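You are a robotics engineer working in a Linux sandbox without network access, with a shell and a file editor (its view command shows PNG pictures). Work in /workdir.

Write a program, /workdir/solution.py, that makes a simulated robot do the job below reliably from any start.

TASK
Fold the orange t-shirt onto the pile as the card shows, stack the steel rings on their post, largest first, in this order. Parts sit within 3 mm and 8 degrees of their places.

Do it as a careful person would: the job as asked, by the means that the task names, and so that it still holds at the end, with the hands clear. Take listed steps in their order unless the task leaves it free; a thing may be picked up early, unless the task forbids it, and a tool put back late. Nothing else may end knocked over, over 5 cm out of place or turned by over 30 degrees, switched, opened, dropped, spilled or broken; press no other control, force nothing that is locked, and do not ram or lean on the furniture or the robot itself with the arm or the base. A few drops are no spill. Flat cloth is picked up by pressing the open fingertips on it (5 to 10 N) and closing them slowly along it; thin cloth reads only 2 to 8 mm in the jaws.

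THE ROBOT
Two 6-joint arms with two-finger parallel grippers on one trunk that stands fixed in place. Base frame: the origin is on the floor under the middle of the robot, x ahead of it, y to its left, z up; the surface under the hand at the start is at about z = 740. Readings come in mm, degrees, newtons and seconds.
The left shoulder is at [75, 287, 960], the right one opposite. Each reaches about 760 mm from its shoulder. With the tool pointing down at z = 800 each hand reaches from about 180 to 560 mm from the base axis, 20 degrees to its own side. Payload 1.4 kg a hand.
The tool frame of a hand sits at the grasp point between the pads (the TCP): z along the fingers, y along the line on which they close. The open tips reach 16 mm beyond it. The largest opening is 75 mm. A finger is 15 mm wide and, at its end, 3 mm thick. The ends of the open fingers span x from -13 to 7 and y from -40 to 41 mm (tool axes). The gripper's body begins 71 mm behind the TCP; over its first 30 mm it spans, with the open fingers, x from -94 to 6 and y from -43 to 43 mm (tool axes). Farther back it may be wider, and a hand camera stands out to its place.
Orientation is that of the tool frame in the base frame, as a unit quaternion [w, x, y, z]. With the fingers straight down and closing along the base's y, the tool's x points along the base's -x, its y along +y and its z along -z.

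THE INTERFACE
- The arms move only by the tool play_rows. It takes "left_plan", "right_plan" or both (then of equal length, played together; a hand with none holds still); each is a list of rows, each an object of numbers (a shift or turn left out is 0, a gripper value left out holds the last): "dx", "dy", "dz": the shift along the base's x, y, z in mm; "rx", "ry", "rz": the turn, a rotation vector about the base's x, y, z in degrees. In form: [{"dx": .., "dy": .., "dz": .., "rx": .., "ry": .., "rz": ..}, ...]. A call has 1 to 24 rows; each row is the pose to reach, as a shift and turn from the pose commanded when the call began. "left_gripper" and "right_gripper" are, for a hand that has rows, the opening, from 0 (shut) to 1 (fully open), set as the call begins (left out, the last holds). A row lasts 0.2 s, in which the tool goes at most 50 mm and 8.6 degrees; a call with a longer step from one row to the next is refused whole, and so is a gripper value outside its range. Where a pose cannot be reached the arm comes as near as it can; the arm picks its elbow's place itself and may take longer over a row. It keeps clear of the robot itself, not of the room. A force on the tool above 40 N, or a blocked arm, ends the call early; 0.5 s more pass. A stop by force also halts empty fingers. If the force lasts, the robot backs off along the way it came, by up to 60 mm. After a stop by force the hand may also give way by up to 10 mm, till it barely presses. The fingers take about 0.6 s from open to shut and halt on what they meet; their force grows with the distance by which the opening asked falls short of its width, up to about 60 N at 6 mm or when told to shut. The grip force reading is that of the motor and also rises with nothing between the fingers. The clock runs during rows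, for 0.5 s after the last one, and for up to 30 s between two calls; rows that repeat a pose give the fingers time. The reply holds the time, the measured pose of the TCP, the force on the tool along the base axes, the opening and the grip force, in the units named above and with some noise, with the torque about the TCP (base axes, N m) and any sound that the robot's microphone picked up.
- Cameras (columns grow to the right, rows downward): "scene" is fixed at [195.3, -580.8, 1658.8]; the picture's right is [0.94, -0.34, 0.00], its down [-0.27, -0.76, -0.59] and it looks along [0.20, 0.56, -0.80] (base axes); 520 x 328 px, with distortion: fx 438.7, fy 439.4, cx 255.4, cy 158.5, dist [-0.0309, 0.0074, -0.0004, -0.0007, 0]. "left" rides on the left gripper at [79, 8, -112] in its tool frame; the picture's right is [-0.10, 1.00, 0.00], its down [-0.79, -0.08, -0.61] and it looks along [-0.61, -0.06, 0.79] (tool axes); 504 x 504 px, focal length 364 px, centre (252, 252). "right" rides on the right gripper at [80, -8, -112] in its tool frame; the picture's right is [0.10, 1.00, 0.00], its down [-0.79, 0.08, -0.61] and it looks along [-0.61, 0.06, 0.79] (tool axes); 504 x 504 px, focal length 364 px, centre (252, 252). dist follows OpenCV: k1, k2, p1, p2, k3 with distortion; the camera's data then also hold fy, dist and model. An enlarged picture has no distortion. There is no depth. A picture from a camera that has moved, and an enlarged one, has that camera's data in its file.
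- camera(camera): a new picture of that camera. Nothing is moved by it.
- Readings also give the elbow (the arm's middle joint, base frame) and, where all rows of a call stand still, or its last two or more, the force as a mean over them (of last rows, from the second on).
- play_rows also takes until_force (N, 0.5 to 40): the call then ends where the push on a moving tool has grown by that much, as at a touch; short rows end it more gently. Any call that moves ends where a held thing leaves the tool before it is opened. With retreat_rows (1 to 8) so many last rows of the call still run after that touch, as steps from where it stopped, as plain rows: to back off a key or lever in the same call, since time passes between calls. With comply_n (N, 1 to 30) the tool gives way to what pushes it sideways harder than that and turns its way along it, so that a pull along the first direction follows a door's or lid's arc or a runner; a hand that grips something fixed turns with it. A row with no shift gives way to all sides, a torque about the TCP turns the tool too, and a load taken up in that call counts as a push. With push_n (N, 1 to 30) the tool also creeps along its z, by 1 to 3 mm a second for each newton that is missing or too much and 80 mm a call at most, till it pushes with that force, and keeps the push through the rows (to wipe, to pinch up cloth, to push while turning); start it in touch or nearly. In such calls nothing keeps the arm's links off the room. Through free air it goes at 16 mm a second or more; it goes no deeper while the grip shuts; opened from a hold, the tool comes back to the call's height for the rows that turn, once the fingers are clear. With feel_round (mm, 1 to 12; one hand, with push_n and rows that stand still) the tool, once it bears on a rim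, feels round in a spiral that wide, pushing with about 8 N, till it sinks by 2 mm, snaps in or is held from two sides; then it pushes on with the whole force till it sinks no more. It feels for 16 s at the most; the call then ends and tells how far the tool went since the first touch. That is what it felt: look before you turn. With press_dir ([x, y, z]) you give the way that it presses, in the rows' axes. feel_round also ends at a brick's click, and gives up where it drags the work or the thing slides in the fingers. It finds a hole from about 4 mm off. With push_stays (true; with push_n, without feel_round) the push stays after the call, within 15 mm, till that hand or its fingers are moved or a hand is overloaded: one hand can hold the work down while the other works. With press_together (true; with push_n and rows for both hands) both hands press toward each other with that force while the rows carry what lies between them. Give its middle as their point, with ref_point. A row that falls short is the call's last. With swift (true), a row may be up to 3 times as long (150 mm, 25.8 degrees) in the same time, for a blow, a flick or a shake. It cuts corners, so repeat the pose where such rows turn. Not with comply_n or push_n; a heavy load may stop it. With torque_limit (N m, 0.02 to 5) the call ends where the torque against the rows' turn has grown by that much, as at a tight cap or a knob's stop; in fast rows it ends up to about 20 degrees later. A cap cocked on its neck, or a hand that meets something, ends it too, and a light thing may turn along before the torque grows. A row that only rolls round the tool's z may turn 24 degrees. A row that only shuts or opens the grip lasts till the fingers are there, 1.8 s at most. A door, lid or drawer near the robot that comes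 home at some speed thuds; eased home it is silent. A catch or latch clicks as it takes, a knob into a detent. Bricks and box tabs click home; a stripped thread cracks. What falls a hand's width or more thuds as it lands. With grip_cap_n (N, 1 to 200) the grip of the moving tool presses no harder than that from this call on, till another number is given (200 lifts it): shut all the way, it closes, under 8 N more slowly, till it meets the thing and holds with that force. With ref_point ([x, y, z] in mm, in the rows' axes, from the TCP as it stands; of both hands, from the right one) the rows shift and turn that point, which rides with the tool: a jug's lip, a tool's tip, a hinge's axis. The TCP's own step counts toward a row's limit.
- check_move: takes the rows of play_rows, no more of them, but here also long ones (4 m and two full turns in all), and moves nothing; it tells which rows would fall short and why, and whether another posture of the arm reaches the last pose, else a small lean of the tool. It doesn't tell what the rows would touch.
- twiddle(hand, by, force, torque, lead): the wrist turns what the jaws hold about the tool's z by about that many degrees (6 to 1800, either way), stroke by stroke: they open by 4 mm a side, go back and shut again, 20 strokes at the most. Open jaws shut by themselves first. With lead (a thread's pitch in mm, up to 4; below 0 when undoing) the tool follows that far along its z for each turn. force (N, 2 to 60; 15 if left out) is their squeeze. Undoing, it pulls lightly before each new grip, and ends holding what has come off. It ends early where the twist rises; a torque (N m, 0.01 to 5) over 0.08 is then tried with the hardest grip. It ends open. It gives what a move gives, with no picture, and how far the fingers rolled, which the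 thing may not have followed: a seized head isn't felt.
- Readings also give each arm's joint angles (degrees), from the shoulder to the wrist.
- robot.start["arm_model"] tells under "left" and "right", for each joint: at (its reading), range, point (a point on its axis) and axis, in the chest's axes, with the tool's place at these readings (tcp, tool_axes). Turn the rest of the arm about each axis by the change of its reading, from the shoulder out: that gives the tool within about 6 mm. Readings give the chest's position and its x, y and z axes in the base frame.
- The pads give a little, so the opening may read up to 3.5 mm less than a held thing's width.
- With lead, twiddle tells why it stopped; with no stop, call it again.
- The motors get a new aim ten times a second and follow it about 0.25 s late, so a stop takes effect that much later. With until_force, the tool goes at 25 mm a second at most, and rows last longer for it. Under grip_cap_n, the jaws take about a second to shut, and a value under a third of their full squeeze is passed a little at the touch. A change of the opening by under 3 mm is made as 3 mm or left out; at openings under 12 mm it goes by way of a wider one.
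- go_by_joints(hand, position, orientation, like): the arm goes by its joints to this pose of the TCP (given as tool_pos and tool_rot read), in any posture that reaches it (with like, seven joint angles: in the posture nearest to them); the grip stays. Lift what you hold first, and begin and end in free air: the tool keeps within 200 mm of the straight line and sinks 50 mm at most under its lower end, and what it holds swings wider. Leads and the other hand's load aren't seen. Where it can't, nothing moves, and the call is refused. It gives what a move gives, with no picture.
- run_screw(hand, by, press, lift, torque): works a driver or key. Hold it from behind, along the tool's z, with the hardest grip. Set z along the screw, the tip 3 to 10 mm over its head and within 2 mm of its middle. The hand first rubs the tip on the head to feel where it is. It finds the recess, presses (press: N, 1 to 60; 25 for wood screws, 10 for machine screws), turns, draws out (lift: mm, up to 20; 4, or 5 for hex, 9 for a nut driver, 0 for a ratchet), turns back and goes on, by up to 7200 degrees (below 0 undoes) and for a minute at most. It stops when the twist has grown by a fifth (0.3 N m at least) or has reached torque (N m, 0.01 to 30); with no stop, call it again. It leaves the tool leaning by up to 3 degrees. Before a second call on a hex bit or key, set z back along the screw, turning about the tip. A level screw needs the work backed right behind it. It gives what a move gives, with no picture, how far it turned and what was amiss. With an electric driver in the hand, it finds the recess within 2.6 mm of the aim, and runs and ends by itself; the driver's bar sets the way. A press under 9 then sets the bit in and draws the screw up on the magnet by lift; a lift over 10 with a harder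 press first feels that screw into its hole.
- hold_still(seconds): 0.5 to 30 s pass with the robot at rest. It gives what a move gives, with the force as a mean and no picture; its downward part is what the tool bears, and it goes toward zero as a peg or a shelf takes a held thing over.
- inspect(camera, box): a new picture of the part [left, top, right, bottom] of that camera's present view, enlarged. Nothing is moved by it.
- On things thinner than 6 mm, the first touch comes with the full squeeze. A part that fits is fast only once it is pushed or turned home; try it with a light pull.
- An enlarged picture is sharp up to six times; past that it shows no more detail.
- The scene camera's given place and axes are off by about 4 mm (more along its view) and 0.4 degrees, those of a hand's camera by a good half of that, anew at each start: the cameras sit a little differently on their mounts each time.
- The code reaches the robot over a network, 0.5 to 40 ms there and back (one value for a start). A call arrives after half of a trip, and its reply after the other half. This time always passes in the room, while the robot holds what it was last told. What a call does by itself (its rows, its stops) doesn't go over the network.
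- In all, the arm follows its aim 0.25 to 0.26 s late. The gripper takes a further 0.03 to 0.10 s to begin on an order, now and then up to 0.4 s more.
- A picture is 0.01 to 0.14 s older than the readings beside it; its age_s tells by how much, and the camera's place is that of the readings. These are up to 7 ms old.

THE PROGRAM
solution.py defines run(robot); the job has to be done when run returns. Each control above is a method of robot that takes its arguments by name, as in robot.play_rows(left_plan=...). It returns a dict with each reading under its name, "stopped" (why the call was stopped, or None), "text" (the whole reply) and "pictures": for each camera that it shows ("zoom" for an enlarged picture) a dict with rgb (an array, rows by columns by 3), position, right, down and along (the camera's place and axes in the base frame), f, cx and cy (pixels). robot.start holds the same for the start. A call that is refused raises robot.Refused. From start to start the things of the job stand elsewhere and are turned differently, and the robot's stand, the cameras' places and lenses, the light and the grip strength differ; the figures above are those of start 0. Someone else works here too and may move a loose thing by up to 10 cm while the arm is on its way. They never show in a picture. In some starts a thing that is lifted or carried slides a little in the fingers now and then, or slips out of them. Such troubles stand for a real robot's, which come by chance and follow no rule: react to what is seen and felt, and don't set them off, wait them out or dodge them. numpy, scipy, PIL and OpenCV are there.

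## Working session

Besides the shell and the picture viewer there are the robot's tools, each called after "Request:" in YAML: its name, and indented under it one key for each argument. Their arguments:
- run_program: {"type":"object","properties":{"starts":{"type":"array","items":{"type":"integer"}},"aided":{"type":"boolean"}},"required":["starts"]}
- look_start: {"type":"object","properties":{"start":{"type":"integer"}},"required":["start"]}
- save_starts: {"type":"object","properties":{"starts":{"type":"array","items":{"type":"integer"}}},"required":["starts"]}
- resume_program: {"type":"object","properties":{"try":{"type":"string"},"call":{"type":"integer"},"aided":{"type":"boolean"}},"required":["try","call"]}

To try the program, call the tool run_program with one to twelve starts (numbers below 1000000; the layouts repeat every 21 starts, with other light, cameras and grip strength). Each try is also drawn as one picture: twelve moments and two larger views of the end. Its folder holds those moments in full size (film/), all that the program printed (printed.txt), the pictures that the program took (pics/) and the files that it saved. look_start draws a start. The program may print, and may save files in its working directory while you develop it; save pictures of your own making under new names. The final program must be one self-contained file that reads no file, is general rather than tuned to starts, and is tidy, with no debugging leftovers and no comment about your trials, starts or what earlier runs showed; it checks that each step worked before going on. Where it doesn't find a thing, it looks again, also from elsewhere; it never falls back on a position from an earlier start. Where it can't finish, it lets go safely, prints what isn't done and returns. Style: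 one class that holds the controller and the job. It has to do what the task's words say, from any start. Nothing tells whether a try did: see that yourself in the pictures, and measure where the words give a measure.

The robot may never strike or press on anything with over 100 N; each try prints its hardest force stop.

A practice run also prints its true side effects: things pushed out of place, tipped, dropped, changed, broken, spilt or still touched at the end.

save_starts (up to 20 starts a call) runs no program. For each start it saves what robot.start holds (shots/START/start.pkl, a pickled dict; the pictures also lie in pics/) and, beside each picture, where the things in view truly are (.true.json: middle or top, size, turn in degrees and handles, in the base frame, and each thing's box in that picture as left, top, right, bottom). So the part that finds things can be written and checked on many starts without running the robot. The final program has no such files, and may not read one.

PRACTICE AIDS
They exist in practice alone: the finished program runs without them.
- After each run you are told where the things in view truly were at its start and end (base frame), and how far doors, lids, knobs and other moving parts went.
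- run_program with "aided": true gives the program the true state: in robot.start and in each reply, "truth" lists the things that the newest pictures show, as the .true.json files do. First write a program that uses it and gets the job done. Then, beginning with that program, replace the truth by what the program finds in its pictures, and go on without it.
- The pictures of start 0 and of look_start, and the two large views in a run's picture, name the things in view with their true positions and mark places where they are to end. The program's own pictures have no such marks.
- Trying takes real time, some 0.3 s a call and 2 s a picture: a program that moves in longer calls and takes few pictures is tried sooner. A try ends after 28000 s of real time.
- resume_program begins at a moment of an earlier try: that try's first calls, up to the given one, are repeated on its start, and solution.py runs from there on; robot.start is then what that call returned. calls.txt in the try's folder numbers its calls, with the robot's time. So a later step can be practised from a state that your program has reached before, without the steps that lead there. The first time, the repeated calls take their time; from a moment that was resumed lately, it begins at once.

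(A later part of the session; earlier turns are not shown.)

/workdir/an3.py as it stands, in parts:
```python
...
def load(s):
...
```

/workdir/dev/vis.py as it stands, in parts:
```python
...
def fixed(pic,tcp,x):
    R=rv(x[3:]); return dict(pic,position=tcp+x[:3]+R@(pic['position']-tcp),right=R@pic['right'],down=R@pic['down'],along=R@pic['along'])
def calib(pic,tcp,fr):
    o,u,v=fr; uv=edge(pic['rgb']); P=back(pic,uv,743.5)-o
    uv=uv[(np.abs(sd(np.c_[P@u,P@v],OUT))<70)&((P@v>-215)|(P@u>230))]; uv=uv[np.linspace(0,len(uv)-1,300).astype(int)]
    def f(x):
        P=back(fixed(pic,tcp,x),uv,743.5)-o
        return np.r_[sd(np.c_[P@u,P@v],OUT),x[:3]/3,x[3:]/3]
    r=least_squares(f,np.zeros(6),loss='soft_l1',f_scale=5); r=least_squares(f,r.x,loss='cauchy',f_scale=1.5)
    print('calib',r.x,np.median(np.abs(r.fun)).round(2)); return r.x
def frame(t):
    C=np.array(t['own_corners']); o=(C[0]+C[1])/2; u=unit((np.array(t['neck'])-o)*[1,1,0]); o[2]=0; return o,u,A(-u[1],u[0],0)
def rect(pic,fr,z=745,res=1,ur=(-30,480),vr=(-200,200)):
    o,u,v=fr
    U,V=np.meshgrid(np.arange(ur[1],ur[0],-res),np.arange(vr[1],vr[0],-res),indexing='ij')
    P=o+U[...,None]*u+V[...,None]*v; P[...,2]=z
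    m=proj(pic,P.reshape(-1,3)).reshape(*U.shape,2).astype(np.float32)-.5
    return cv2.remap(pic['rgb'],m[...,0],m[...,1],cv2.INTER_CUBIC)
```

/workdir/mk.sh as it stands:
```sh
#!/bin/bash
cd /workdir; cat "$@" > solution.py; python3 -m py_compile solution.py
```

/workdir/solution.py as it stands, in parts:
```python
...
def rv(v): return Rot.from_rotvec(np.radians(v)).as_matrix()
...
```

```bash
cd /workdir && mkdir -p src && cat > src/00_head.py <<'EOF'
"""Folds the t-shirt onto the pile, then stacks the rings on their post."""
import cv2
import numpy as np
from scipy.optimize import least_squares
from scipy.spatial.transform import Rotation

HANDS = ('left', 'right')
JOINTS = [0, 1, 3, 4, 5, 6]
TABLE = 740.0
OPEN = 75.0
TIP = np.array([-3.0, 0.0, 16.0])
UP = np.array([0.0, 0.0, 1.0])


def vec(*values):
    return np.array(values, float)


def unit(v):
    return np.asarray(v, float) / np.linalg.norm(v)


def turn(degrees):
    """Rotation matrix of a rotation vector given in degrees."""
    return cv2.Rodrigues(np.radians(np.asarray(degrees, float)))[0]


def turn_of(matrix):
    return np.degrees(Rotation.from_matrix(matrix).as_rotvec())


def attitude(yaw, tilt=0.0, pitch=0.0):
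    """Tool pointing down, pitched about its closing line, tilted along it, then yawed."""
    return turn([0, 0, yaw]) @ turn([tilt, 0, 0]) @ turn([0, -pitch, 0]) @ np.diag([-1.0, 1, -1])


def heading(v):
    return np.degrees(np.arctan2(v[1], v[0]))


class Job:
    def __init__(self, robot):
        self.robot = robot
        self.state = dict(robot.start)
        chest = vec(*robot.start['chest position'])
        self.arms = {}
        for hand in HANDS:
            m = robot.start['arm_model'][hand]
            self.arms[hand] = dict(
                at=np.array(m['at'])[JOINTS], range=np.array(m['range'], float)[JOINTS],
                points=np.array(m['point'])[JOINTS] + chest,
                axes=np.array([unit(m['axis'][i]) for i in JOINTS]), tcp=m['tcp'] + chest,
                rot=Rotation.from_matrix(np.array(m['tool_axes']).T).as_matrix())
        self.sent = {hand: self.joints(hand) for hand in HANDS}
        self.goal = {hand: self.joints(hand) for hand in HANDS}

EOF
cat > src/10_motion.py <<'EOF'
    # ------------------------------------------------------------------ arms

    def call(self, name, **arguments):
        reply = getattr(self.robot, name)(**arguments)
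        self.state.update(reply)
        return reply

    def joints(self, hand):
        return np.array(self.state[hand + '_joint angles'], float)[JOINTS]

    def opening(self, hand):
        return self.state[hand + '_opening']

    def chain(self, hand, q):
        """TCP, tool axes, and a point on and the direction of every joint axis."""
        arm = self.arms[hand]
        rot, shift, points, axes = np.eye(3), np.zeros(3), [], []
        for point, axis, angle in zip(arm['points'], arm['axes'], q - arm['at']):
            points.append(rot @ point + shift)
            axes.append(rot @ axis)
            step = turn(axis * angle)
            shift = shift + rot @ (point - step @ point)
            rot = rot @ step
        return rot @ arm['tcp'] + shift, rot @ arm['rot'], np.array(points), np.array(axes)

    def pose(self, hand, q=None, point=TIP):
        tcp, rot = self.chain(hand, self.joints(hand) if q is None else q)[:2]
        return tcp + rot @ point, rot

    def solve(self, hand, place, rot, q, point=TIP, give=(1.0, 0.4, 2.0)):
        """Joints that put a point of the tool at a place, as nearly in the attitude as they can.

        give weighs a miss about the tool's x, y and z."""
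        low, high = (self.arms[hand]['range'] + [3, -3]).T
        low[2] = 22
        q = np.clip(q, low, high)
        weight = 12 * np.array(give)[:, None] * rot.T
        for _ in range(60):
            tcp, now, points, axes = self.chain(hand, q)
            at = tcp + now @ point
            miss = np.r_[place - at, weight @ cv2.Rodrigues(rot @ now.T)[0].ravel()]
            jac = np.vstack([np.cross(axes, at - points).T, weight @ axes.T])
            free = np.ones(6, bool)
            for _ in range(3):
                j = jac * free
                step = np.degrees(np.linalg.solve(j.T @ j + 4 * np.eye(6), j.T @ miss))
                stuck = ((q <= low) & (step < 0)) | ((q >= high) & (step > 0))
                if not stuck.any():
                    break
                free &= ~stuck
            size = np.abs(step).max()
            q = np.clip(q + step * min(1, 12 / max(size, 1e-9)), low, high)
            if size < 0.03:
                break
        return q

    def track(self, hand, poses, point=TIP, **options):
        q, rows = self.goal[hand], []
        for place, rot in poses:
            q = self.solve(hand, place, rot, q, point, **options)
            rows.append(q)
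        return rows

    def straight(self, hand, stops, pace=45, spin=8, point=TIP):
        """Poses along straight lines from the present aim through the stops."""
        (start, rot), poses = self.pose(hand, self.goal[hand], point), []
        for place, target in stops:
            swing = np.zeros(3) if target is None else turn_of(target @ rot.T)
            n = int(max(1, np.ceil(np.linalg.norm(place - start) / pace),
                        np.ceil(np.linalg.norm(swing) / spin)))
            poses += [(start + (place - start) * k / n, turn(swing * k / n) @ rot)
                      for k in range(1, n + 1)]
            start, rot = poses[-1]
        return poses

    @staticmethod
    def friction(q):
        """How far each joint's command must lead for it to move down, and up."""
        lift = max(q[1], -10)
        return (-vec(0.3, 0.65 + 0.03 * lift, 1.2, 1.1, 1.0, 1.2),
                vec(0.3, 1.05 + 0.011 * lift, 1.0, 1.2, 1.0, 1.2))

    def send(self, hand, rows, width=None, **options):
        """Plays joint commands as rows of tool poses. False if the call was stopped."""
        fine, last = [], self.sent[hand]
        for q in rows:
            (a, ra), (b, rb) = self.chain(hand, last)[:2], self.chain(hand, q)[:2]
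            n = int(max(1, np.ceil(np.linalg.norm(a - b) / 46),
                        np.ceil(np.linalg.norm(turn_of(ra @ rb.T)) / 8.2)))
            fine += [last + (q - last) * k / n for k in range(1, n + 1)]
            last = q
        if width is not None:
            options[hand + '_gripper'] = float(np.clip(width / OPEN, 0, 1))
        for first in range(0, len(fine), 24):
            part = fine[first:first + 24]
            start, rot = self.chain(hand, self.sent[hand])[:2]
            plan = []
            for q in part:
                tcp, now = self.chain(hand, q)[:2]
                row = np.r_[tcp - start, turn_of(now @ rot.T)]
                plan.append(dict(zip(('dx', 'dy', 'dz', 'rx', 'ry', 'rz'), map(float, row))))
            reply = self.call('play_rows', **{hand + '_plan': plan}, **options)
            self.sent[hand] = part[-1]
            if reply['stopped']:
                self.sent[hand] = self.goal[hand] = self.joints(hand)
                return False
        return True

    def drive(self, hand, goals, width=None, hold=0, **options):
        """Moves through joint goals, leading each joint by its friction."""
        q = self.joints(hand)
        lead, rows = self.sent[hand] - q, []
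        low, high = (self.arms[hand]['range'] + [0.3, -0.3]).T
        for goal in goals:
            lead = np.clip(lead + 8 * (goal - q), *self.friction(goal))
            rows.append(np.clip(goal + lead, low, high))
            q = goal
        self.goal[hand] = goals[-1]
        return self.send(hand, rows + rows[-1:] * hold, width, **options)

    def follow(self, hand, poses, width=None, hold=0, point=TIP, **options):
        return self.drive(hand, self.track(hand, poses, point), width, hold, **options)

    def move(self, hand, stops, width=None, pace=45, hold=0, point=TIP, **options):
        poses = self.straight(hand, stops, pace, point=point)
        return self.follow(hand, poses, width, hold, point, **options)

    def settle(self, hand, within=1.5, tries=3):
        """Corrects what the soft joints have left of the last move."""
        goal = self.goal[hand]
        aim, rot = self.pose(hand, goal)
        for _ in range(tries):
            at, now = self.pose(hand)
            if max(np.linalg.norm(at - aim), 1.2 * np.linalg.norm(turn_of(now @ rot.T))) < within:
                break
            q = self.joints(hand)
            low, high = self.friction(q)
            lead = self.sent[hand] - q
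            lead = np.where(goal > q, np.maximum(lead, 0.8 * high), np.minimum(lead, 0.8 * low))
            off = np.abs(goal - q) > vec(0.08, 0.12, 0.12, 0.15, 0.15, 0.3)
            self.send(hand, [np.where(off, goal + lead, self.sent[hand])])

    def grip(self, hand, width, rows=1, **options):
        return self.send(hand, [self.sent[hand]] * rows, width, **options)

EOF
cat > dev/base.py <<'EOF'

# ---------------------------------------------------------------- dev
import os,sys,time,pickle
np.set_printoptions(precision=1, suppress=True, linewidth=170)
A=vec; rv=turn
def quiet(): sys.stdout=open('log.txt','w',buffering=1)
def startno(): return int(os.getcwd().split('start')[1].split('_')[0])
def save(name,rgb): cv2.imwrite(name,np.ascontiguousarray(rgb[...,::-1]))
def proj(pic,P):
    d=np.atleast_2d(P)-pic['position']
    z=d@pic['along']; x=d@pic['right']/z; y=d@pic['down']/z
    if 'dist' in pic:
        k1,k2,p1,p2,k3=pic['dist']; r2=x*x+y*y; g=1+k1*r2+k2*r2**2+k3*r2**3
        x,y=x*g+2*p1*x*y+p2*(r2+2*x*x),y*g+p1*(r2+2*y*y)+2*p2*x*y
    return np.c_[pic['f']*x+pic['cx'],pic.get('fy',pic['f'])*y+pic['cy']]
class Dev(Job):
    n=0; t0=time.time()
    def call(s,name,**a):
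        r=Job.call(s,name,**a); s.n+=1
        if r.get('stopped'): print('STOP',s.n,r['stopped'])
        return r
    def cam(s,c): return s.call('camera',camera=c)['pictures'][c]
    def zoom(s,box,c='scene'): return s.call('inspect',camera=c,box=[int(b) for b in box])['pictures']['zoom']
    def tcp(s,h): return np.array(s.state[h+'_tool_pos'],float)
    def truth(s,name):
        for t in s.state.get('truth',[]):
            if t['name']==name: return t
    def log(s,tag,h='left'):
        st=s.state; p,R=s.pose(h); g,G=s.pose(h,s.goal[h])
        print(f"[{s.n}] {tag} t={st['clock']} rt={time.time()-s.t0:.0f} tip={p} err={p-g} {turn_of(R@G.T)} z={R[:,2].round(2).tolist()} dk={s.tcp(h)-s.chain(h,s.joints(h))[0]} F={st[h+'_force']} o={st[h+'_opening']}",flush=True)
    def check(s,name):
        d={k:v for k,v in s.__dict__.items() if k!='robot'}; d['state']={k:v for k,v in s.state.items() if k!='pictures'}
        pickle.dump(d,open(f'ck_{name}.pkl','wb')); print('CHECK',name,s.n)
    @classmethod
    def resume(c,robot,path):
        s=c.__new__(c); s.__dict__.update(pickle.load(open(path,'rb'))); s.robot=robot; s.state.update(robot.start); return s
EOF
cat > dev/e5.py <<'EOF'
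H='left'
class X(Dev):
    def W(s,u,v,z): o,U,V=s.fr; return o+u*U+v*V+A(0,0,z)
    def uv(s,p): o,U,V=s.fr; return A((p-o)@U,(p-o)@V)
    def overview(s,name):
        R=rv([0,-10,0])@attitude(90,0,-20); p=A(s.W(225,0,0)[0]-50,s.W(225,0,0)[1]+25,1045)
        s.move(H,[(p,R)],0,hold=1,point=A(0,0,0)); s.settle(H,2,2); pic=s.cam(H)
        if s.ov is None: s.ov=calib(pic,s.tcp(H),s.fr)
        im=rect(fixed(pic,s.tcp(H),s.ov),s.fr,z=748); raw=im.copy()
        for v in (-90,90): im[::4,200-v]=(0,0,255)
        for u in (0,225,450): im[480-u,::4]=(0,0,255)
        save(name+'.png',im)
        t=s.truth('orange t-shirt')
        print(name,[(*s.uv(c).astype(int).tolist(),int(c[2]-740)) for c in np.array(t['own_corners']+[t['neck']])],'top',t['top_z']-740,{k:v for k,v in t.items() if k not in('name','centre','corners','top_z','own_corners','neck')})
        f=cv2.GaussianBlur(raw.astype(np.float32),(0,0),1); m=((f[...,0]-f[...,2])/(f[...,0]+10)>.42)&(f[...,0]>60)
        m=cv2.morphologyEx(m.astype(np.uint8),cv2.MORPH_OPEN,np.ones((7,7)))
        y,x=np.nonzero(m); return np.c_[480-y,200-x].astype(float)
    def peek(s,name,c='right'):
        pic=s.cam(c); save(name+'.png',pic['rgb'])
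    def pinch(s,tip,R,w,keep=A(0,0,0),depth=9,point=TIP):
        s.move(H,[(tip+70*UP,R)],w,point=point)
        s.move(H,[(tip+12*UP,R)],pace=20,hold=1,point=point); s.log('hover')
        s.move(H,[(tip-depth*UP,R)],pace=7,hold=1,point=point); s.log('press')
        s.follow(H,[(tip-depth*UP+keep*w/2*k/3,R) for k in (1,2,3,3)],0,point=point); s.log('shut')
    def flap(s,sg,u,g,az0=0,az1=None,w=40,hk=.5,du=0,e=91,over=0,t1=35,mode='v',end=None,tag=''):
        U,V=s.fr[1:]; yaw=heading(U); az1=-az0 if az1 is None else az1
        def att(f):
            az=az0+(az1-az0)*f
            return rv(U*sg*t1*f)@attitude(yaw+sg*(az+(90 if mode=='u' else 0)))
        n=sg*V*np.cos(np.radians(az0))-U*np.sin(np.radians(az0))
        if mode=='v': s.pinch(s.W(u,sg*g,741)+n*w/2,att(0),w,-n)
        else: s.pinch(s.W(u,sg*g,741),att(0),w)
        u1,g1=(u+du,2*e-g+3-over) if end is None else end
        r=(g-g1)/2; pa=[]; N=max(10,int(r/8))
        for k in range(1,N+1):
            a=np.pi*k/N; f=(1-np.cos(a))/2
            pa.append((s.W(u+(u1-u)*f,sg*(g+(g1-g)*f),742+13*f+hk*r*np.sin(a)),att(k/N)))
        if over:
            for k in range(1,9):
                a=np.pi*k/8; pa.append((s.W(u1,sg*(g1+over*(1-np.cos(a))/2),755+(over*1.0)*np.sin(a)),att(1)))
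        s.follow(H,pa); s.log('laid'); s.peek('p'+tag)
        s.grip(H,25); p=s.pose(H,s.goal[H])[0]
        s.move(H,[(p-sg*V*25+A(0,0,6),None),(p-sg*V*40+A(0,0,60),None)],pace=15)
    def hem(s,P,mode='u',w=40,hk=.45,pull=0):
        U,V=s.fr[1:]; yaw=heading(U)
        lo=P[P[:,0]<P[:,0].min()+60]; vc=(np.percentile(lo[:,1],1)+np.percentile(lo[:,1],99))/2
        u0=np.percentile(P[np.abs(P[:,1]-vc)<20,0],.2)
        hi=P[(P[:,0]>330)&(P[:,0]<400)]; vt=(np.percentile(hi[:,1],1)+np.percentile(hi[:,1],99))/2
        neck=s.uv(np.array(s.truth('orange t-shirt')['neck'])); print('hem',u0,vc,vt,neck)
        if mode=='u':
            g=w+4; R0=attitude(yaw-90); s.pinch(s.W(u0+g-w/2,vc,743),R0,w,U)
        else:
            g=16; R0=attitude(yaw); s.pinch(s.W(u0+g+20,vc,743),R0,w); g+=20
        ua=u0+g; ub=neck[0]+4-g; r=(ub-ua)/2; N=20
        att=lambda f: rv(V*35*f)@R0
        if pull:
            s.move(H,[(s.W(ua+10,vc,800),att(.1)),(s.W(ua+20,vc,740+pull),att(.4))],pace=22); s.peek('ph0')
            neck=s.uv(np.array(s.truth('orange t-shirt')['neck'])); ub=neck[0]+4-g; vt=neck[1]; ua+=20; print('neck',neck)
            pa=[(s.W(ua+(ub-ua)*np.sin(a),vc+(vt-vc)*np.sin(a),762+(pull-22)*np.cos(a)**1.3),att(.4+.6*np.sin(a))) for a in np.linspace(0,1.57,15)[1:]]
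        else:
            pa=[(s.W(ua+(ub-ua)*(1-np.cos(a))/2,vc+(vt-vc)*(1-np.cos(a))/2,744+18*(1-np.cos(a))/2+hk*r*np.sin(a)),att(a/np.pi)) for a in np.linspace(0,np.pi,N+1)[1:]]
            s.follow(H,pa[:12]); s.peek('ph0'); pa=pa[12:]
        s.follow(H,pa); s.log('laid'); s.peek('ph1')
        s.grip(H,25); p=s.pose(H,s.goal[H])[0]
        s.move(H,[(p+U*25+A(0,0,6),None),(p+U*30+A(0,0,60),None)],pace=15)
    def box(s,P):
        (cu,cv),(a,b),th=cv2.minAreaRect(P.astype(np.float32)); th=(th+45)%90-45
        c,n=np.cos(np.radians(th)),np.sin(np.radians(th)); Q=P@np.array([[c,-n],[n,c]])
        lo,hi=np.percentile(Q,1,0)-2,np.percentile(Q,99,0)+2; m=(lo+hi)/2@np.array([[c,n],[-n,c]])
        print('box',m,hi-lo,round(th,1)); return s.W(*m,0),heading(s.fr[1])+th,hi-lo
    def slide(s,P,d):
        c,yaw,size=s.box(P); R=attitude(yaw)
        s.move(H,[(c+A(0,0,830),R)],75); s.move(H,[(c+A(0,0,745),R)],pace=15,hold=1); s.log('onpacket')
        s.move(H,[(c+A(0,0,745)+d,R)],pace=15); s.log('slid'); s.move(H,[(c+A(0,0,830)+d,R)],pace=25)
    def flip(s,P,tilt=20,w=50,out=6,depth=7,t1=-50):
        c,yaw,size=s.box(P); V=rv([0,0,yaw])@A(0,1,0)
        edge=c-V*(size[1]/2+out)+A(0,0,741); R=attitude(yaw,tilt); pt=TIP+A(0,-w/2,0)
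        s.move(H,[(edge+70*UP,R)],w,point=pt)
        s.move(H,[(edge+15*UP,R)],pace=20,hold=1,point=pt); s.log('hover')
        s.move(H,[(edge-depth*UP,R)],pace=7,hold=1,point=pt); s.log('press'); s.peek('pf0')
        p,R=s.pose(H,s.goal[H]); y=R[:,1]
        s.follow(H,[(edge-depth*UP+V*w*.6*k/3,R) for k in (0,1,2,3,3)][:0]+[(p+(edge-depth*UP+V*w*.75-p)*k/3,R) for k in (1,2,3,3,3)],0); s.log('shut'); s.peek('pf1')
        pitch=np.degrees(np.arcsin((rv([0,0,-yaw])@R)[2,0]*-1)); print('pitch',pitch)
        p=s.pose(H,s.goal[H])[0]
        s.move(H,[(p+A(0,0,60)+V*10,attitude(yaw,tilt*.6,pitch)),(p+A(0,0,150)+V*50,attitude(yaw,0,pitch)),(p+A(0,0,250)+V*80,attitude(yaw,-20,pitch))],pace=22); s.log('up'); s.peek('pf2')
        s.move('right',[(A(330,-520,960),attitude(70,0,0))])
        pc,pyaw=s.pile; PV=rv([0,0,pyaw])@A(0,1,0); L=size[1]-w*.75+out
        far=pc-PV*size[1]/2
        s.move(H,[(far+PV*25+A(0,0,L+35),attitude(pyaw,-40,pitch))],pace=30,hold=1); s.log('over'); s.peek('pf3')
        pa=[(far+PV*(25+(L-25)*(1-np.cos(a))**.8)+A(0,0,14+(L-20)*np.cos(a)),attitude(pyaw,-40+(t1+40)*a/1.57,pitch)) for a in np.linspace(0,1.57,13)]
        s.follow(H,pa); s.log('laid'); s.peek('pf4')
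        s.grip(H,30); p=s.pose(H,s.goal[H])[0]
        s.move(H,[(p+PV*50+A(0,0,5),None),(p+PV*90+A(0,0,70),None),(A(350,200,1000),attitude(0))],pace=20)
        s.move('right',[(pc+A(-20,-10,210),attitude(0,0,-25))],hold=2); pic=s.cam('right')
        U=rv([0,0,pyaw])@A(1,0,0); im=rect(pic,(pc*[1,1,0],U,PV),z=790,ur=(-200,200)); save('o4.png',im)
        t=s.truth('orange t-shirt'); print('end',t)
def cuff(f,d=44):
    p=A(249,205)+f*A(94,52)-d*A(-.484,.875); return dict(u=p[0],g=p[1],az0=29)
SIDE=[
 [cuff(.5)],[dict(cuff(.5),du=25)],[dict(cuff(.5),over=50)],[dict(cuff(.3),du=12)],
 [dict(u=50,g=122,end=(58,58),az1=-30,hk=.9),cuff(.5)],
 [dict(u=262,g=185,w=30,hk=.55)],
 [dict(u=270,g=195,mode='u',w=26,e=100,du=15,hk=.6)],
 [dict(cuff(.3),du=30)],[dict(cuff(.5),du=45)],
 [dict(u=100,g=122,end=(100,62),hk=.9),dict(cuff(.5),du=10)],
 [dict(cuff(.3),over=50)],[dict(cuff(.7),du=25,hk=.4)],
]
HEM=[dict(),dict(mode='v',w=60),dict(pull=230),dict(hk=.7)]
FLIP=[dict(tilt=20,w=50),dict(tilt=0,w=60,out=-8),dict(tilt=35,w=40,out=4)]
def run(robot):
    quiet(); b=X(robot); b.fr=frame(b.truth('orange t-shirt')); b.ov=None; k=startno()//21%12
    print(SIDE[k],HEM[k%4],FLIP[k%3])
    b.move('right',[(A(330,-130,880),attitude(70,0,20))],0)
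    b.cam('right'); b.cam('scene')
    t=[t for t in robot.start['truth'] if t['name'].startswith('folded')]; t=max(t,key=lambda t:t['centre'][2]); b.pile=(A(*t['centre'][:2],782),t['yaw']+90); print(t)
    b.overview('o0')
    for sg in (-1,1):
        for i,m in enumerate(SIDE[k]): b.flap(sg,**m,tag=f'{"rl"[sg>0]}{i}')
    P=b.overview('o1'); b.check('sides')
    b.hem(P,**HEM[k%4]); P=b.overview('o2'); b.check('hem')
    if k%4!=2: b.slide(P,A(-110,0,0)); P=b.overview('o3')
    b.flip(P,**FLIP[k%3])
EOF
./mk.sh src/00_head.py src/10_motion.py dev/base.py dev/vis.py dev/e5.py
cat > fake.py <<'EOF'
# kinematic stand-in, to catch coding errors before a real try
import pickle,json,glob,sys,os,importlib.util,numpy as np
n=int(sys.argv[1]); spec=importlib.util.spec_from_file_location('sol','/workdir/solution.py'); S=importlib.util.module_from_spec(spec); spec.loader.exec_module(S)
st=pickle.load(open(f'/workdir/shots/{n%21}/start.pkl','rb'))
th={}
for f in glob.glob(f'/workdir/shots/{n%21}/**/*.true.json',recursive=True):
    for t in json.load(open(f))['things']: th[(t['name'],t['centre'][2])]=t
st['truth']=list(th.values())
class R:
    start=st
    class Refused(Exception): pass
    def __init__(s): s.j=S.Job(s); s.st=dict(st); s.p={h:s.j.chain(h,s.j.joints(h))[:2] for h in S.HANDS}; s.q={h:s.j.joints(h) for h in S.HANDS}
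    def play_rows(s,**a):
        for h in S.HANDS:
            if h+'_plan' in a:
                p0,R0=s.p[h]; assert 1<=len(a[h+'_plan'])<=24
                for r in a[h+'_plan']:
                    p=p0+[r['dx'],r['dy'],r['dz']]; Rr=S.turn([r['rx'],r['ry'],r['rz']])@R0
                    assert np.linalg.norm(p-s.p[h][0])<50 and np.linalg.norm(S.turn_of(Rr@s.p[h][1].T))<8.6
                    s.p[h]=(p,Rr); s.q[h]=s.j.solve(h,p,Rr,s.q[h],np.zeros(3),(5,5,5))
                s.st[h+'_joint angles']=np.insert(s.q[h],2,0).tolist(); s.st[h+'_tool_pos']=p.tolist(); s.st['clock']=round(s.st['clock']+.5+.2*len(a[h+'_plan']),1)
        return dict(s.st,stopped=None)
    def camera(s,camera): return dict(s.st,stopped=None)
d=f'/tmp/f_start{n}'; os.makedirs(d,exist_ok=True); os.chdir(d)
if hasattr(S,'FAKE'): S.FAKE()
if len(sys.argv)>2: exec(open(sys.argv[2]).read())
S.run(R())
EOF
cat > /tmp/patch.py <<'EOF'
def ov(s,name):
    R=S.rv([0,-10,0])@S.attitude(90,0,-20); p=S.A(s.W(225,0,0)[0]-50,s.W(225,0,0)[1]+25,1045)
    s.move('left',[(p,R)],0,hold=1,point=S.A(0,0,0)); s.log(name)
    u0={'o2':220,'o3':110}.get(name,0); u1={'o3':340}.get(name,450)
    return np.mgrid[u0:u1:2,-90:90:2].reshape(2,-1).T.astype(float)
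S.X.overview=ov
EOF
python3 fake.py 9 /tmp/patch.py; cut -c1-170 /tmp/f_start9/log.txt
```

```text
[{'u': np.float64(317.296), 'g': np.float64(192.5), 'az0': 29}] {} {'tilt': 20, 'w': 50}
{'name': 'folded orange t-shirt', 'centre': [289.0, -177.0, 771.0], 'size': [189.0, 229.0, 21.0], 'yaw': -85.0, 'tilt': 0, 'foot_top_z': [761.0, 782.0], 'box': [0, 14, 12
[4] o0 t=6.4 rt=0 tip=[ 366.9  267.3 1029.2] err=[8.7 0.7 0. ] [-1.  -0.5  1.3] z=[0.18, -0.35, -0.92] dk=[0. 0. 0.] F=[-0.7, 0.6, 0.3] o=75.1
[6] hover t=11.8 rt=1 tip=[489.8  31.4 740.9] err=[  2.   -2.8 -12.1] [-1.1  0.2  1.3] z=[0.04, -0.04, -1.0] dk=[ 0. -0.  0.] F=[-0.7, 0.6, 0.3] o=75.1
[7] press t=13.3 rt=1 tip=[490.6  34.  719.5] err=[  2.8  -0.1 -12.5] [ 0.6 -0.9 -1.4] z=[0.05, -0.01, -1.0] dk=[ 0. -0.  0.] F=[-0.7, 0.6, 0.3] o=75.1
[8] shut t=14.6 rt=1 tip=[507.7  46.3 763.8] err=[10.1 -5.3 31.8] [-2.4 -2.3 -1. ] z=[0.07, -0.06, -1.0] dk=[ 0. -0.  0.] F=[-0.7, 0.6, 0.3] o=75.1
[9] laid t=17.7 rt=1 tip=[503.3 251.6 747.3] err=[ 5.5 -0.1 -7.7] [-0.9  0.   1.4] z=[0.01, -0.59, -0.81] dk=[ 0.  0. -0.] F=[-0.7, 0.6, 0.3] o=75.1
[14] hover t=23.5 rt=1 tip=[483.6 445.6 735.8] err=[ -4.7  -8.5 -17.2] [-1.5  1.2  0.9] z=[-0.02, -0.03, -1.0] dk=[0. 0. 0.] F=[-0.7, 0.6, 0.3] o=75.1
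[15] press t=25.2 rt=1 tip=[478.1 457.1 714.5] err=[-10.2   2.9 -17.5] [ 0.3  1.9 -0.9] z=[-0.03, 0.01, -1.0] dk=[0. 0. 0.] F=[-0.7, 0.6, 0.3] o=75.1
[16] shut t=26.7 rt=1 tip=[494.9 428.9 723.7] err=[-3.1 -7.7 -8.3] [-1.5  1.4  0.9] z=[-0.02, -0.03, -1.0] dk=[ 0.  0. -0.] F=[-0.7, 0.6, 0.3] o=75.1
[17] laid t=29.8 rt=1 tip=[493.8 239.4 748.7] err=[-4.   2.8 -6.3] [ 1.6  2.1 -1.5] z=[-0.01, 0.6, -0.8] dk=[ 0. -0. -0.] F=[-0.7, 0.6, 0.3] o=75.1
[21] o1 t=36.5 rt=2 tip=[ 360.   265.6 1029.9] err=[ 1.7 -1.   0.7] [-1.  -0.6  1.3] z=[0.18, -0.35, -0.92] dk=[0. 0. 0.] F=[-0.7, 0.6, 0.3] o=75.1
CHECK sides 21
hem 0.0 -1.0 -1.0 [434.5   0. ]
[24] hover t=43.8 rt=2 tip=[196.2 245.6 749.7] err=[-8.3  2.1 -5.3] [-0.3  1.4  1.5] z=[-0.02, -0.01, -1.0] dk=[-0.  0.  0.] F=[-0.7, 0.6, 0.3] o=75.1
[25] press t=45.3 rt=2 tip=[200.  250.  730.2] err=[-4.5  6.5 -3.8] [ 1.4  0.3 -1.4] z=[-0.01, 0.02, -1.0] dk=[ 0. -0.  0.] F=[-0.7, 0.6, 0.3] o=75.1
[26] shut t=46.6 rt=2 tip=[224.  241.6 732.6] err=[-0.5 -1.9 -1.4] [-0.3  1.5 -0.9] z=[-0.03, -0.0, -1.0] dk=[-0.  0.  0.] F=[-0.7, 0.6, 0.3] o=75.1
[29] laid t=53.6 rt=2 tip=[571.3 243.3 752.5] err=[-3.6 -0.1 -9.4] [ 2.   2.5 -1.3] z=[0.25, 0.88, -0.4] dk=[ 0. -0. -0.] F=[-0.7, 0.6, 0.3] o=75.1
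[33] o2 t=60.9 rt=2 tip=[ 358.9  281.9 1042.8] err=[-2.8 -0.1  0.6] [-0.  -0.1 -0.5] z=[0.62, 0.78, -0.07] dk=[0.2 0.1 0.8] F=[-0.7, 0.6, 0.3] o=75.1
CHECK hem 33
box [334.  -1.] [228. 182.] 0.0
[35] onpacket t=71.1 rt=3 tip=[510.4 239.  735.2] err=[-2.2 -1.7 -9.8] [ 0.3  0.5 -0.4] z=[0.46, 0.89, -0.05] dk=[ 0.8 -0.   0. ] F=[-0.7, 0.6, 0.3] o=75.1
[36] slid t=75.8 rt=3 tip=[406.9 233.  759.5] err=[ 4.8 -7.8 14.5] [-1.5 -1.7 -0.5] z=[0.61, 0.79, -0.01] dk=[ 0.8 -0.   0.2] F=[-0.7, 0.6, 0.3] o=75.1
[38] o3 t=83.4 rt=3 tip=[ 364.2  280.6 1050.5] err=[ 2.5 -1.3  8.3] [-1.5 -1.7  0.1] z=[0.61, 0.79, -0.07] dk=[0.2 0.1 0.8] F=[-0.7, 0.6, 0.3] o=75.1
box [224.  -1.] [228. 182.] 0.0
[40] hover t=92.8 rt=4 tip=[395.4 150.4 722.6] err=[-0.9  1.1 -9. ] [ 0.4  0.3 -0. ] z=[0.76, 0.65, -0.02] dk=[ 0.7 -0.2  0.1] F=[-0.7, 0.6, 0.3] o=75.1
[41] press t=97.1 rt=4 tip=[394.7 151.2 700.5] err=[-1.5  1.7 -9.2] [ 0.5  0.3 -0. ] z=[0.76, 0.65, -0.02] dk=[ 0.8 -0.2  0. ] F=[-0.7, 0.6, 0.3] o=75.1
[43] shut t=98.6 rt=4 tip=[411.  177.8 751.8] err=[ 6.6 -5.9 17.8] [-1.6 -1.3  0.2] z=[0.7, 0.72, -0.02] dk=[0.1 0.1 0. ] F=[-0.7, 0.6, 0.3] o=75.1
pitch 14.349851739807114
[46] up t=105.4 rt=4 tip=[400.5 263.9 990. ] err=[-2.   2.8  6. ] [-1.5 -2.1  0.4] z=[0.59, 0.81, -0.07] dk=[ 0.1  0.1 -0. ] F=[-0.7, 0.6, 0.3] o=75.1
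[49] over t=112.6 rt=4 tip=[ 282.9 -227.7  956.5] err=[ -3.6  -1.1 -10.1] [ 1.4  0.1 -0.4] z=[0.99, 0.08, -0.09] dk=[ 0.5 -1.2  0.2] F=[-0.7, 0.6, 0.3] o=75.1
[51] laid t=115.9 rt=4 tip=[ 283.2 -107.5  780.8] err=[  0.5   9.6 -15.1] [2.7 0.2 0.2] z=[0.99, 0.16, -0.05] dk=[ 0.4 -0.6  0.1] F=[-0.7, 0.6, 0.3] o=75.1
end {'name': 'orange t-shirt', 'centre': [412.0, 244.0, 742.0], 'corners': [[180.0, 411.0, 742.0], [181.0, 78.0, 742.0], [527.0, -8.0, 743.0], [527.0, 497.0, 743.0]], 'to
```

```bash
cd /workdir && python3 - <<'EOF'
s=open('src/10_motion.py').read()
s=s.replace("give=(1.0, 0.4, 2.0)):","give=EVEN):").replace("        low[2] = 22\n","        low[2], low[4], high[4] = 22, 18, 162\n")
s=s.replace("def track(self, hand, poses, point=TIP, **options):","def track(self, hand, poses, point=TIP, give=EVEN):").replace("q = self.solve(hand, place, rot, q, point, **options)","q = self.solve(hand, place, rot, q, point, give)")
s=s.replace("""    def follow(self, hand, poses, width=None, hold=0, point=TIP, **options):
        return self.drive(hand, self.track(hand, poses, point), width, hold, **options)""","""    def follow(self, hand, poses, width=None, hold=0, point=TIP, give=EVEN, **options):
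        return self.drive(hand, self.track(hand, poses, point, give), width, hold, **options)""")
open('src/10_motion.py','w').write(s)
s=open('src/00_head.py').read()
s=s.replace("UP = np.array([0.0, 0.0, 1.0])\n","UP = np.array([0.0, 0.0, 1.0])\nEVEN = (1.0, 1.0, 2.0)\nLEVEL = (2.5, 0.6, 2.0)\n")
open('src/00_head.py','w').write(s)
s=open('dev/e5.py').read()
s=s.replace("point=point)","point=point,give=LEVEL)").replace("point=pt)","point=pt,give=LEVEL)").replace("for k in (1,2,3,3,3)],0);","for k in (1,2,3,3,3)],0,give=LEVEL);")
open('dev/e5.py','w').write(s)
EOF
./mk.sh src/00_head.py src/10_motion.py dev/base.py dev/vis.py dev/e5.py; python3 fake.py 9 /tmp/patch.py; cut -c1-130 /tmp/f_start9/log.txt | tail -22; for k in 30 51 72 93; do python3 fake.py $k /tmp/patch.py; tail -2 /tmp/f_start$k/log.txt | cut -c1-130; done
```

```text
[21] o1 t=36.5 rt=1 tip=[ 360.   265.6 1029.9] err=[ 1.7 -1.   0.7] [-1.  -0.6  1.3] z=[0.18, -0.35, -0.92] dk=[0. 0. 0.] F=[-0.7,
CHECK sides 21
hem 0.0 -1.0 -1.0 [434.5   0. ]
[24] hover t=43.8 rt=1 tip=[196.1 245.6 749.7] err=[-8.4  2.1 -5.3] [-0.3  1.4  1.5] z=[-0.02, -0.01, -1.0] dk=[-0.  0.  0.] F=[-0
[25] press t=45.3 rt=1 tip=[200.  250.  730.2] err=[-4.5  6.5 -3.8] [ 1.4  0.3 -1.5] z=[-0.01, 0.02, -1.0] dk=[ 0. -0.  0.] F=[-0.
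[26] shut t=46.6 rt=1 tip=[224.  241.6 732.6] err=[-0.5 -1.9 -1.4] [-0.3  1.5 -0.9] z=[-0.03, -0.0, -1.0] dk=[-0.  0. -0.] F=[-0.7
[29] laid t=52.0 rt=2 tip=[565.4 245.5 753.8] err=[-5.1  1.5 -9.8] [ 1.4  1.8 -1.7] z=[-0.09, 0.3, -0.95] dk=[ 0. -0.  0.] F=[-0.7
[34] o2 t=60.8 rt=2 tip=[ 356.4  282.2 1040. ] err=[-3.1  1.   0.9] [-0.1 -0.1 -0.3] z=[0.52, 0.81, -0.27] dk=[0.2 0.2 0.8] F=[-0.
CHECK hem 34
box [334.  -1.] [228. 182.] 0.0
[37] onpacket t=70.7 rt=2 tip=[506.8 245.7 727.4] err=[ -7.7   2.6 -17.6] [ 1.2  1.5 -1.5] z=[-0.03, 0.02, -1.0] dk=[ 0. -0.  0.] 
[38] slid t=72.8 rt=2 tip=[408.3 236.6 752.5] err=[ 3.8 -6.5  7.5] [-1.3 -1.8  0.9] z=[0.03, -0.02, -1.0] dk=[ 0. -0.  0.] F=[-0.7
[40] o3 t=77.4 rt=2 tip=[ 353.2  263.8 1032.4] err=[-5.1 -2.7  3.2] [-1.4  1.   1.3] z=[0.15, -0.36, -0.92] dk=[-0. -0. -0.] F=[-0
box [224.  -1.] [228. 182.] 0.0
[42] hover t=82.0 rt=3 tip=[396.9 171.3 750.1] err=[ -7.5   1.5 -14.4] [-0.2  1.4  1.6] z=[-0.03, 0.34, -0.94] dk=[ 0. -0.  0.] F=
[43] press t=83.5 rt=3 tip=[397.8 175.2 730. ] err=[ -6.6   5.5 -12.5] [ 1.6  1.3 -1.6] z=[-0.01, 0.37, -0.93] dk=[ 0. -0.  0.] F=
[45] shut t=85.0 rt=3 tip=[411.5 184.8 744.1] err=[ 7.1  1.  10.1] [-0.6 -1.9 -0.9] z=[0.04, 0.33, -0.94] dk=[-0.  0. -0.] F=[-0.7
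pitch -0.0034256763644025688
[47] up t=88.1 rt=3 tip=[405.  263.3 982.3] err=[ 0.5 -0.4 -1.7] [-1.1  0.1 -0.5] z=[-0.0, -0.36, -0.93] dk=[0.1 0.  0.2] F=[-0.7,
[50] over t=94.9 rt=3 tip=[ 294.7 -243.7  956.9] err=[ -0.   -0.9 -10.6] [1.7 0.9 1.2] z=[0.06, -0.62, -0.79] dk=[ 0. -0.  0.] F=[
[52] laid t=98.0 rt=3 tip=[ 278.  -111.1  783.7] err=[ -5.8   6.7 -12.4] [ 0.6  0.5 -1.2] z=[0.05, -0.76, -0.65] dk=[ 0. -0.  0.] 
end {'name': 'orange t-shirt', 'centre': [412.0, 244.0, 742.0], 'corners': [[180.0, 411.0, 742.0], [181.0, 78.0, 742.0], [527.0, -
[49] laid t=90.9 rt=2 tip=[ 280.1 -132.3  782.8] err=[ -5.6   6.9 -13.3] [ 0.6  0.5 -1.2] z=[0.05, -0.76, -0.65] dk=[ 0. -0.  0.] 
end {'name': 'orange t-shirt', 'centre': [412.0, 244.0, 742.0], 'corners': [[180.0, 411.0, 742.0], [181.0, 78.0, 742.0], [527.0, -
[49] laid t=92.7 rt=3 tip=[ 277.8 -105.5  783.7] err=[ -5.5   6.9 -12.4] [ 1.1  0.4 -1.2] z=[0.32, -0.7, -0.63] dk=[ 0. -0.  0.] F
end {'name': 'orange t-shirt', 'centre': [412.0, 244.0, 742.0], 'corners': [[180.0, 411.0, 742.0], [181.0, 78.0, 742.0], [527.0, -
[52] laid t=97.8 rt=3 tip=[ 278.  -111.1  783.7] err=[ -5.8   6.7 -12.4] [ 0.6  0.5 -1.2] z=[0.05, -0.76, -0.65] dk=[ 0. -0.  0.] 
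end {'name': 'orange t-shirt', 'centre': [412.0, 244.0, 742.0], 'corners': [[180.0, 411.0, 742.0], [181.0, 78.0, 742.0], [527.0, -
[68] laid t=120.8 rt=3 tip=[ 280.1 -132.3  782.8] err=[ -5.6   6.9 -13.3] [ 0.6  0.5 -1.2] z=[0.05, -0.76, -0.65] dk=[ 0. -0.  0.]
end {'name': 'orange t-shirt', 'centre': [412.0, 244.0, 742.0], 'corners': [[180.0, 411.0, 742.0], [181.0, 78.0, 742.0], [527.0, -
```

```bash
cd /workdir && python3 - <<'EOF'
s=open('src/10_motion.py').read()
s=s.replace("    def settle(self,","""    def reach(self, hand, place, rot, point=TIP, give=EVEN):
        \"\"\"Joints for a pose, sought from the arm's plain posture.\"\"\"
        bearing = heading(place - self.arms[hand]['points'][0])
        roll = (heading(rot[:, 1]) - 90 - bearing + 180) % 360 - 180
        seed = vec(-bearing, 30, 85, 60, 90, np.clip(roll, -110, 110))
        return self.solve(hand, place, rot, seed, point, give)

    def travel(self, hand, place, rot, width=None, hold=0, point=TIP, give=EVEN):
        \"\"\"Goes through free air by the joints, never sinking below the lower end of the way.\"\"\"
        start, end = self.goal[hand], self.reach(hand, place, rot, point, give)
        (a, ra), (b, rb) = self.pose(hand, start), self.pose(hand, end)
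        n = int(max(1, np.ceil(np.linalg.norm(a - b) / 40), np.ceil(np.abs(end - start).max() / 7)))
        goals = []
        for k in range(1, n):
            q = start + (end - start) * k / n
            at, now = self.pose(hand, q)
            goals.append(self.solve(hand, vec(at[0], at[1], a[2] + (b[2] - a[2]) * k / n), now, q))
        return self.drive(hand, goals + [end], width, hold)

    def settle(self,""")
open('src/10_motion.py','w').write(s)
s=open('dev/e5.py').read()
s=s.replace("s.move(H,[(p,R)],0,hold=1,point=A(0,0,0))","s.travel(H,p,R,0,hold=1,point=A(0,0,0))")
s=s.replace("s.move(H,[(tip+70*UP,R)],w,","s.travel(H,tip+70*UP,R,w,").replace("s.move(H,[(c+A(0,0,830),R)],75)","s.travel(H,c+A(0,0,830),R,75)").replace("s.move(H,[(edge+70*UP,R)],w,","s.travel(H,edge+70*UP,R,w,")
s=s.replace("s.move('right',[(A(330,-520,960),attitude(70,0,0))])","s.travel('right',A(300,-540,980),attitude(0,0,0))").replace("s.move('right',[(pc+A(-20,-10,210),attitude(0,0,-25))],hold=2)","s.travel('right',pc+A(-20,-10,210),attitude(0,0,-25),hold=2)").replace("b.move('right',[(A(330,-130,880),attitude(70,0,20))],0)","b.travel('right',A(330,-150,880),attitude(70,0,20),0)")
open('dev/e5.py','w').write(s)
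s=open('/tmp/patch.py').read().replace("s.move('left',[(p,R)],0","s.travel('left',p,R,0"); open('/tmp/patch.py','w').write(s)
EOF
./mk.sh src/00_head.py src/10_motion.py dev/base.py dev/vis.py dev/e5.py; python3 fake.py 9 /tmp/patch.py; cut -c1-130 /tmp/f_start9/log.txt | grep -E " o[0-9] |over|laid"; for k in 30 51 72 93 114 135 156 177 198 219 240; do python3 fake.py $k /tmp/patch.py; tail -2 /tmp/f_start$k/log.txt | head -1| cut -c1-130; done
```

```text
[4] o0 t=7.0 rt=0 tip=[ 360.   265.6 1029.9] err=[ 1.7 -1.   0.7] [-1.  -0.6  1.3] z=[0.18, -0.35, -0.92] dk=[0. 0. 0.] F=[-0.7, 0
[6] hover t=13.2 rt=0 tip=[489.8  31.4 740.9] err=[  2.   -2.7 -12.1] [-1.1  0.2  1.3] z=[0.04, -0.04, -1.0] dk=[ 0. -0.  0.] F=[-
[9] laid t=19.1 rt=0 tip=[503.3 251.6 747.3] err=[ 5.5 -0.1 -7.7] [-0.9  0.   1.4] z=[0.01, -0.59, -0.81] dk=[ 0.  0. -0.] F=[-0.7
[14] hover t=25.1 rt=1 tip=[483.7 445.6 735.8] err=[ -4.7  -8.5 -17.2] [-1.5  1.2  0.9] z=[-0.02, -0.03, -1.0] dk=[0. 0. 0.] F=[-0
[17] laid t=31.4 rt=1 tip=[493.8 239.4 748.7] err=[-4.   2.8 -6.3] [ 1.6  2.1 -1.5] z=[-0.01, 0.6, -0.8] dk=[ 0. -0. -0.] F=[-0.7,
[21] o1 t=38.9 rt=1 tip=[ 351.1  263.3 1029.6] err=[-7.1 -3.3  0.4] [-1.5  1.7  1.3] z=[0.14, -0.36, -0.92] dk=[0. 0. 0.] F=[-0.7,
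[24] hover t=48.8 rt=1 tip=[196.1 245.6 749.7] err=[-8.4  2.1 -5.3] [-0.3  1.4  1.5] z=[-0.02, -0.0, -1.0] dk=[-0.  0.  0.] F=[-0.
[29] laid t=57.0 rt=1 tip=[565.4 245.5 753.8] err=[-5.1  1.5 -9.8] [ 1.4  1.8 -1.7] z=[-0.09, 0.3, -0.95] dk=[ 0. -0.  0.] F=[-0.7
[34] o2 t=66.8 rt=2 tip=[ 351.1  263.3 1029.6] err=[-7.1 -3.3  0.4] [-1.5  1.7  1.3] z=[0.14, -0.36, -0.92] dk=[ 0. -0. -0.] F=[-0
[39] o3 t=81.5 rt=2 tip=[ 358.2  265.1 1039.5] err=[-0.1 -1.5 10.3] [-1.  -0.5  1.3] z=[0.18, -0.35, -0.92] dk=[-0. -0. -0.] F=[-0
[41] hover t=86.3 rt=2 tip=[396.9 171.3 750.1] err=[ -7.5   1.5 -14.4] [-0.2  1.4  1.6] z=[-0.03, 0.34, -0.94] dk=[ 0. -0.  0.] F=
[49] over t=99.6 rt=2 tip=[ 294.7 -243.7  956.9] err=[ -0.   -0.9 -10.6] [1.7 0.9 1.2] z=[0.06, -0.62, -0.79] dk=[ 0. -0.  0.] F=[
[51] laid t=102.7 rt=3 tip=[ 278.  -111.1  783.7] err=[ -5.8   6.7 -12.4] [ 0.6  0.5 -1.2] z=[0.05, -0.76, -0.65] dk=[ 0. -0.  0.]
[49] laid t=99.1 rt=2 tip=[ 280.1 -132.3  782.8] err=[ -5.6   6.9 -13.3] [ 0.6  0.5 -1.2] z=[0.05, -0.76, -0.65] dk=[ 0. -0.  0.] 
[48] laid t=97.6 rt=3 tip=[ 277.8 -105.5  783.7] err=[ -5.5   6.9 -12.4] [ 1.1  0.4 -1.2] z=[0.32, -0.7, -0.63] dk=[ 0. -0.  0.] F
[51] laid t=102.5 rt=3 tip=[ 278.  -111.1  783.7] err=[ -5.8   6.7 -12.4] [ 0.6  0.5 -1.2] z=[0.05, -0.76, -0.65] dk=[ 0. -0.  0.]
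[67] laid t=128.7 rt=3 tip=[ 280.1 -132.3  782.8] err=[ -5.6   6.9 -13.3] [ 0.6  0.5 -1.2] z=[0.05, -0.76, -0.65] dk=[ 0. -0.  0.]
[49] laid t=94.5 rt=3 tip=[ 277.4 -105.7  784. ] err=[ -5.9   6.6 -12.1] [ 0.5  0.5 -1.2] z=[0.05, -0.76, -0.65] dk=[ 0. -0.  0.] 
[48] laid t=95.2 rt=2 tip=[ 278.  -111.1  783.7] err=[ -5.8   6.7 -12.4] [ 0.6  0.5 -1.2] z=[0.07, -0.76, -0.65] dk=[ 0. -0.  0.] 
[52] laid t=104.2 rt=3 tip=[ 280.1 -132.3  782.8] err=[ -5.6   6.9 -13.3] [ 0.6  0.5 -1.2] z=[0.05, -0.76, -0.65] dk=[ 0. -0.  0.]
[52] laid t=103.8 rt=2 tip=[ 277.4 -105.7  784. ] err=[ -5.9   6.6 -12.1] [ 0.5  0.5 -1.2] z=[0.05, -0.76, -0.65] dk=[ 0. -0.  0.]
[66] laid t=122.0 rt=3 tip=[ 278.  -111.1  783.7] err=[ -5.8   6.7 -12.4] [ 0.6  0.5 -1.2] z=[0.05, -0.76, -0.65] dk=[ 0. -0.  0.]
[47] laid t=96.7 rt=3 tip=[ 280.1 -132.3  782.8] err=[ -5.6   6.9 -13.3] [ 0.6  0.5 -1.2] z=[0.05, -0.76, -0.65] dk=[ 0. -0.  0.] 
[52] laid t=104.6 rt=3 tip=[ 277.4 -105.7  784. ] err=[ -5.9   6.6 -12.1] [ 0.5  0.5 -1.2] z=[0.05, -0.76, -0.65] dk=[ 0. -0.  0.]
```

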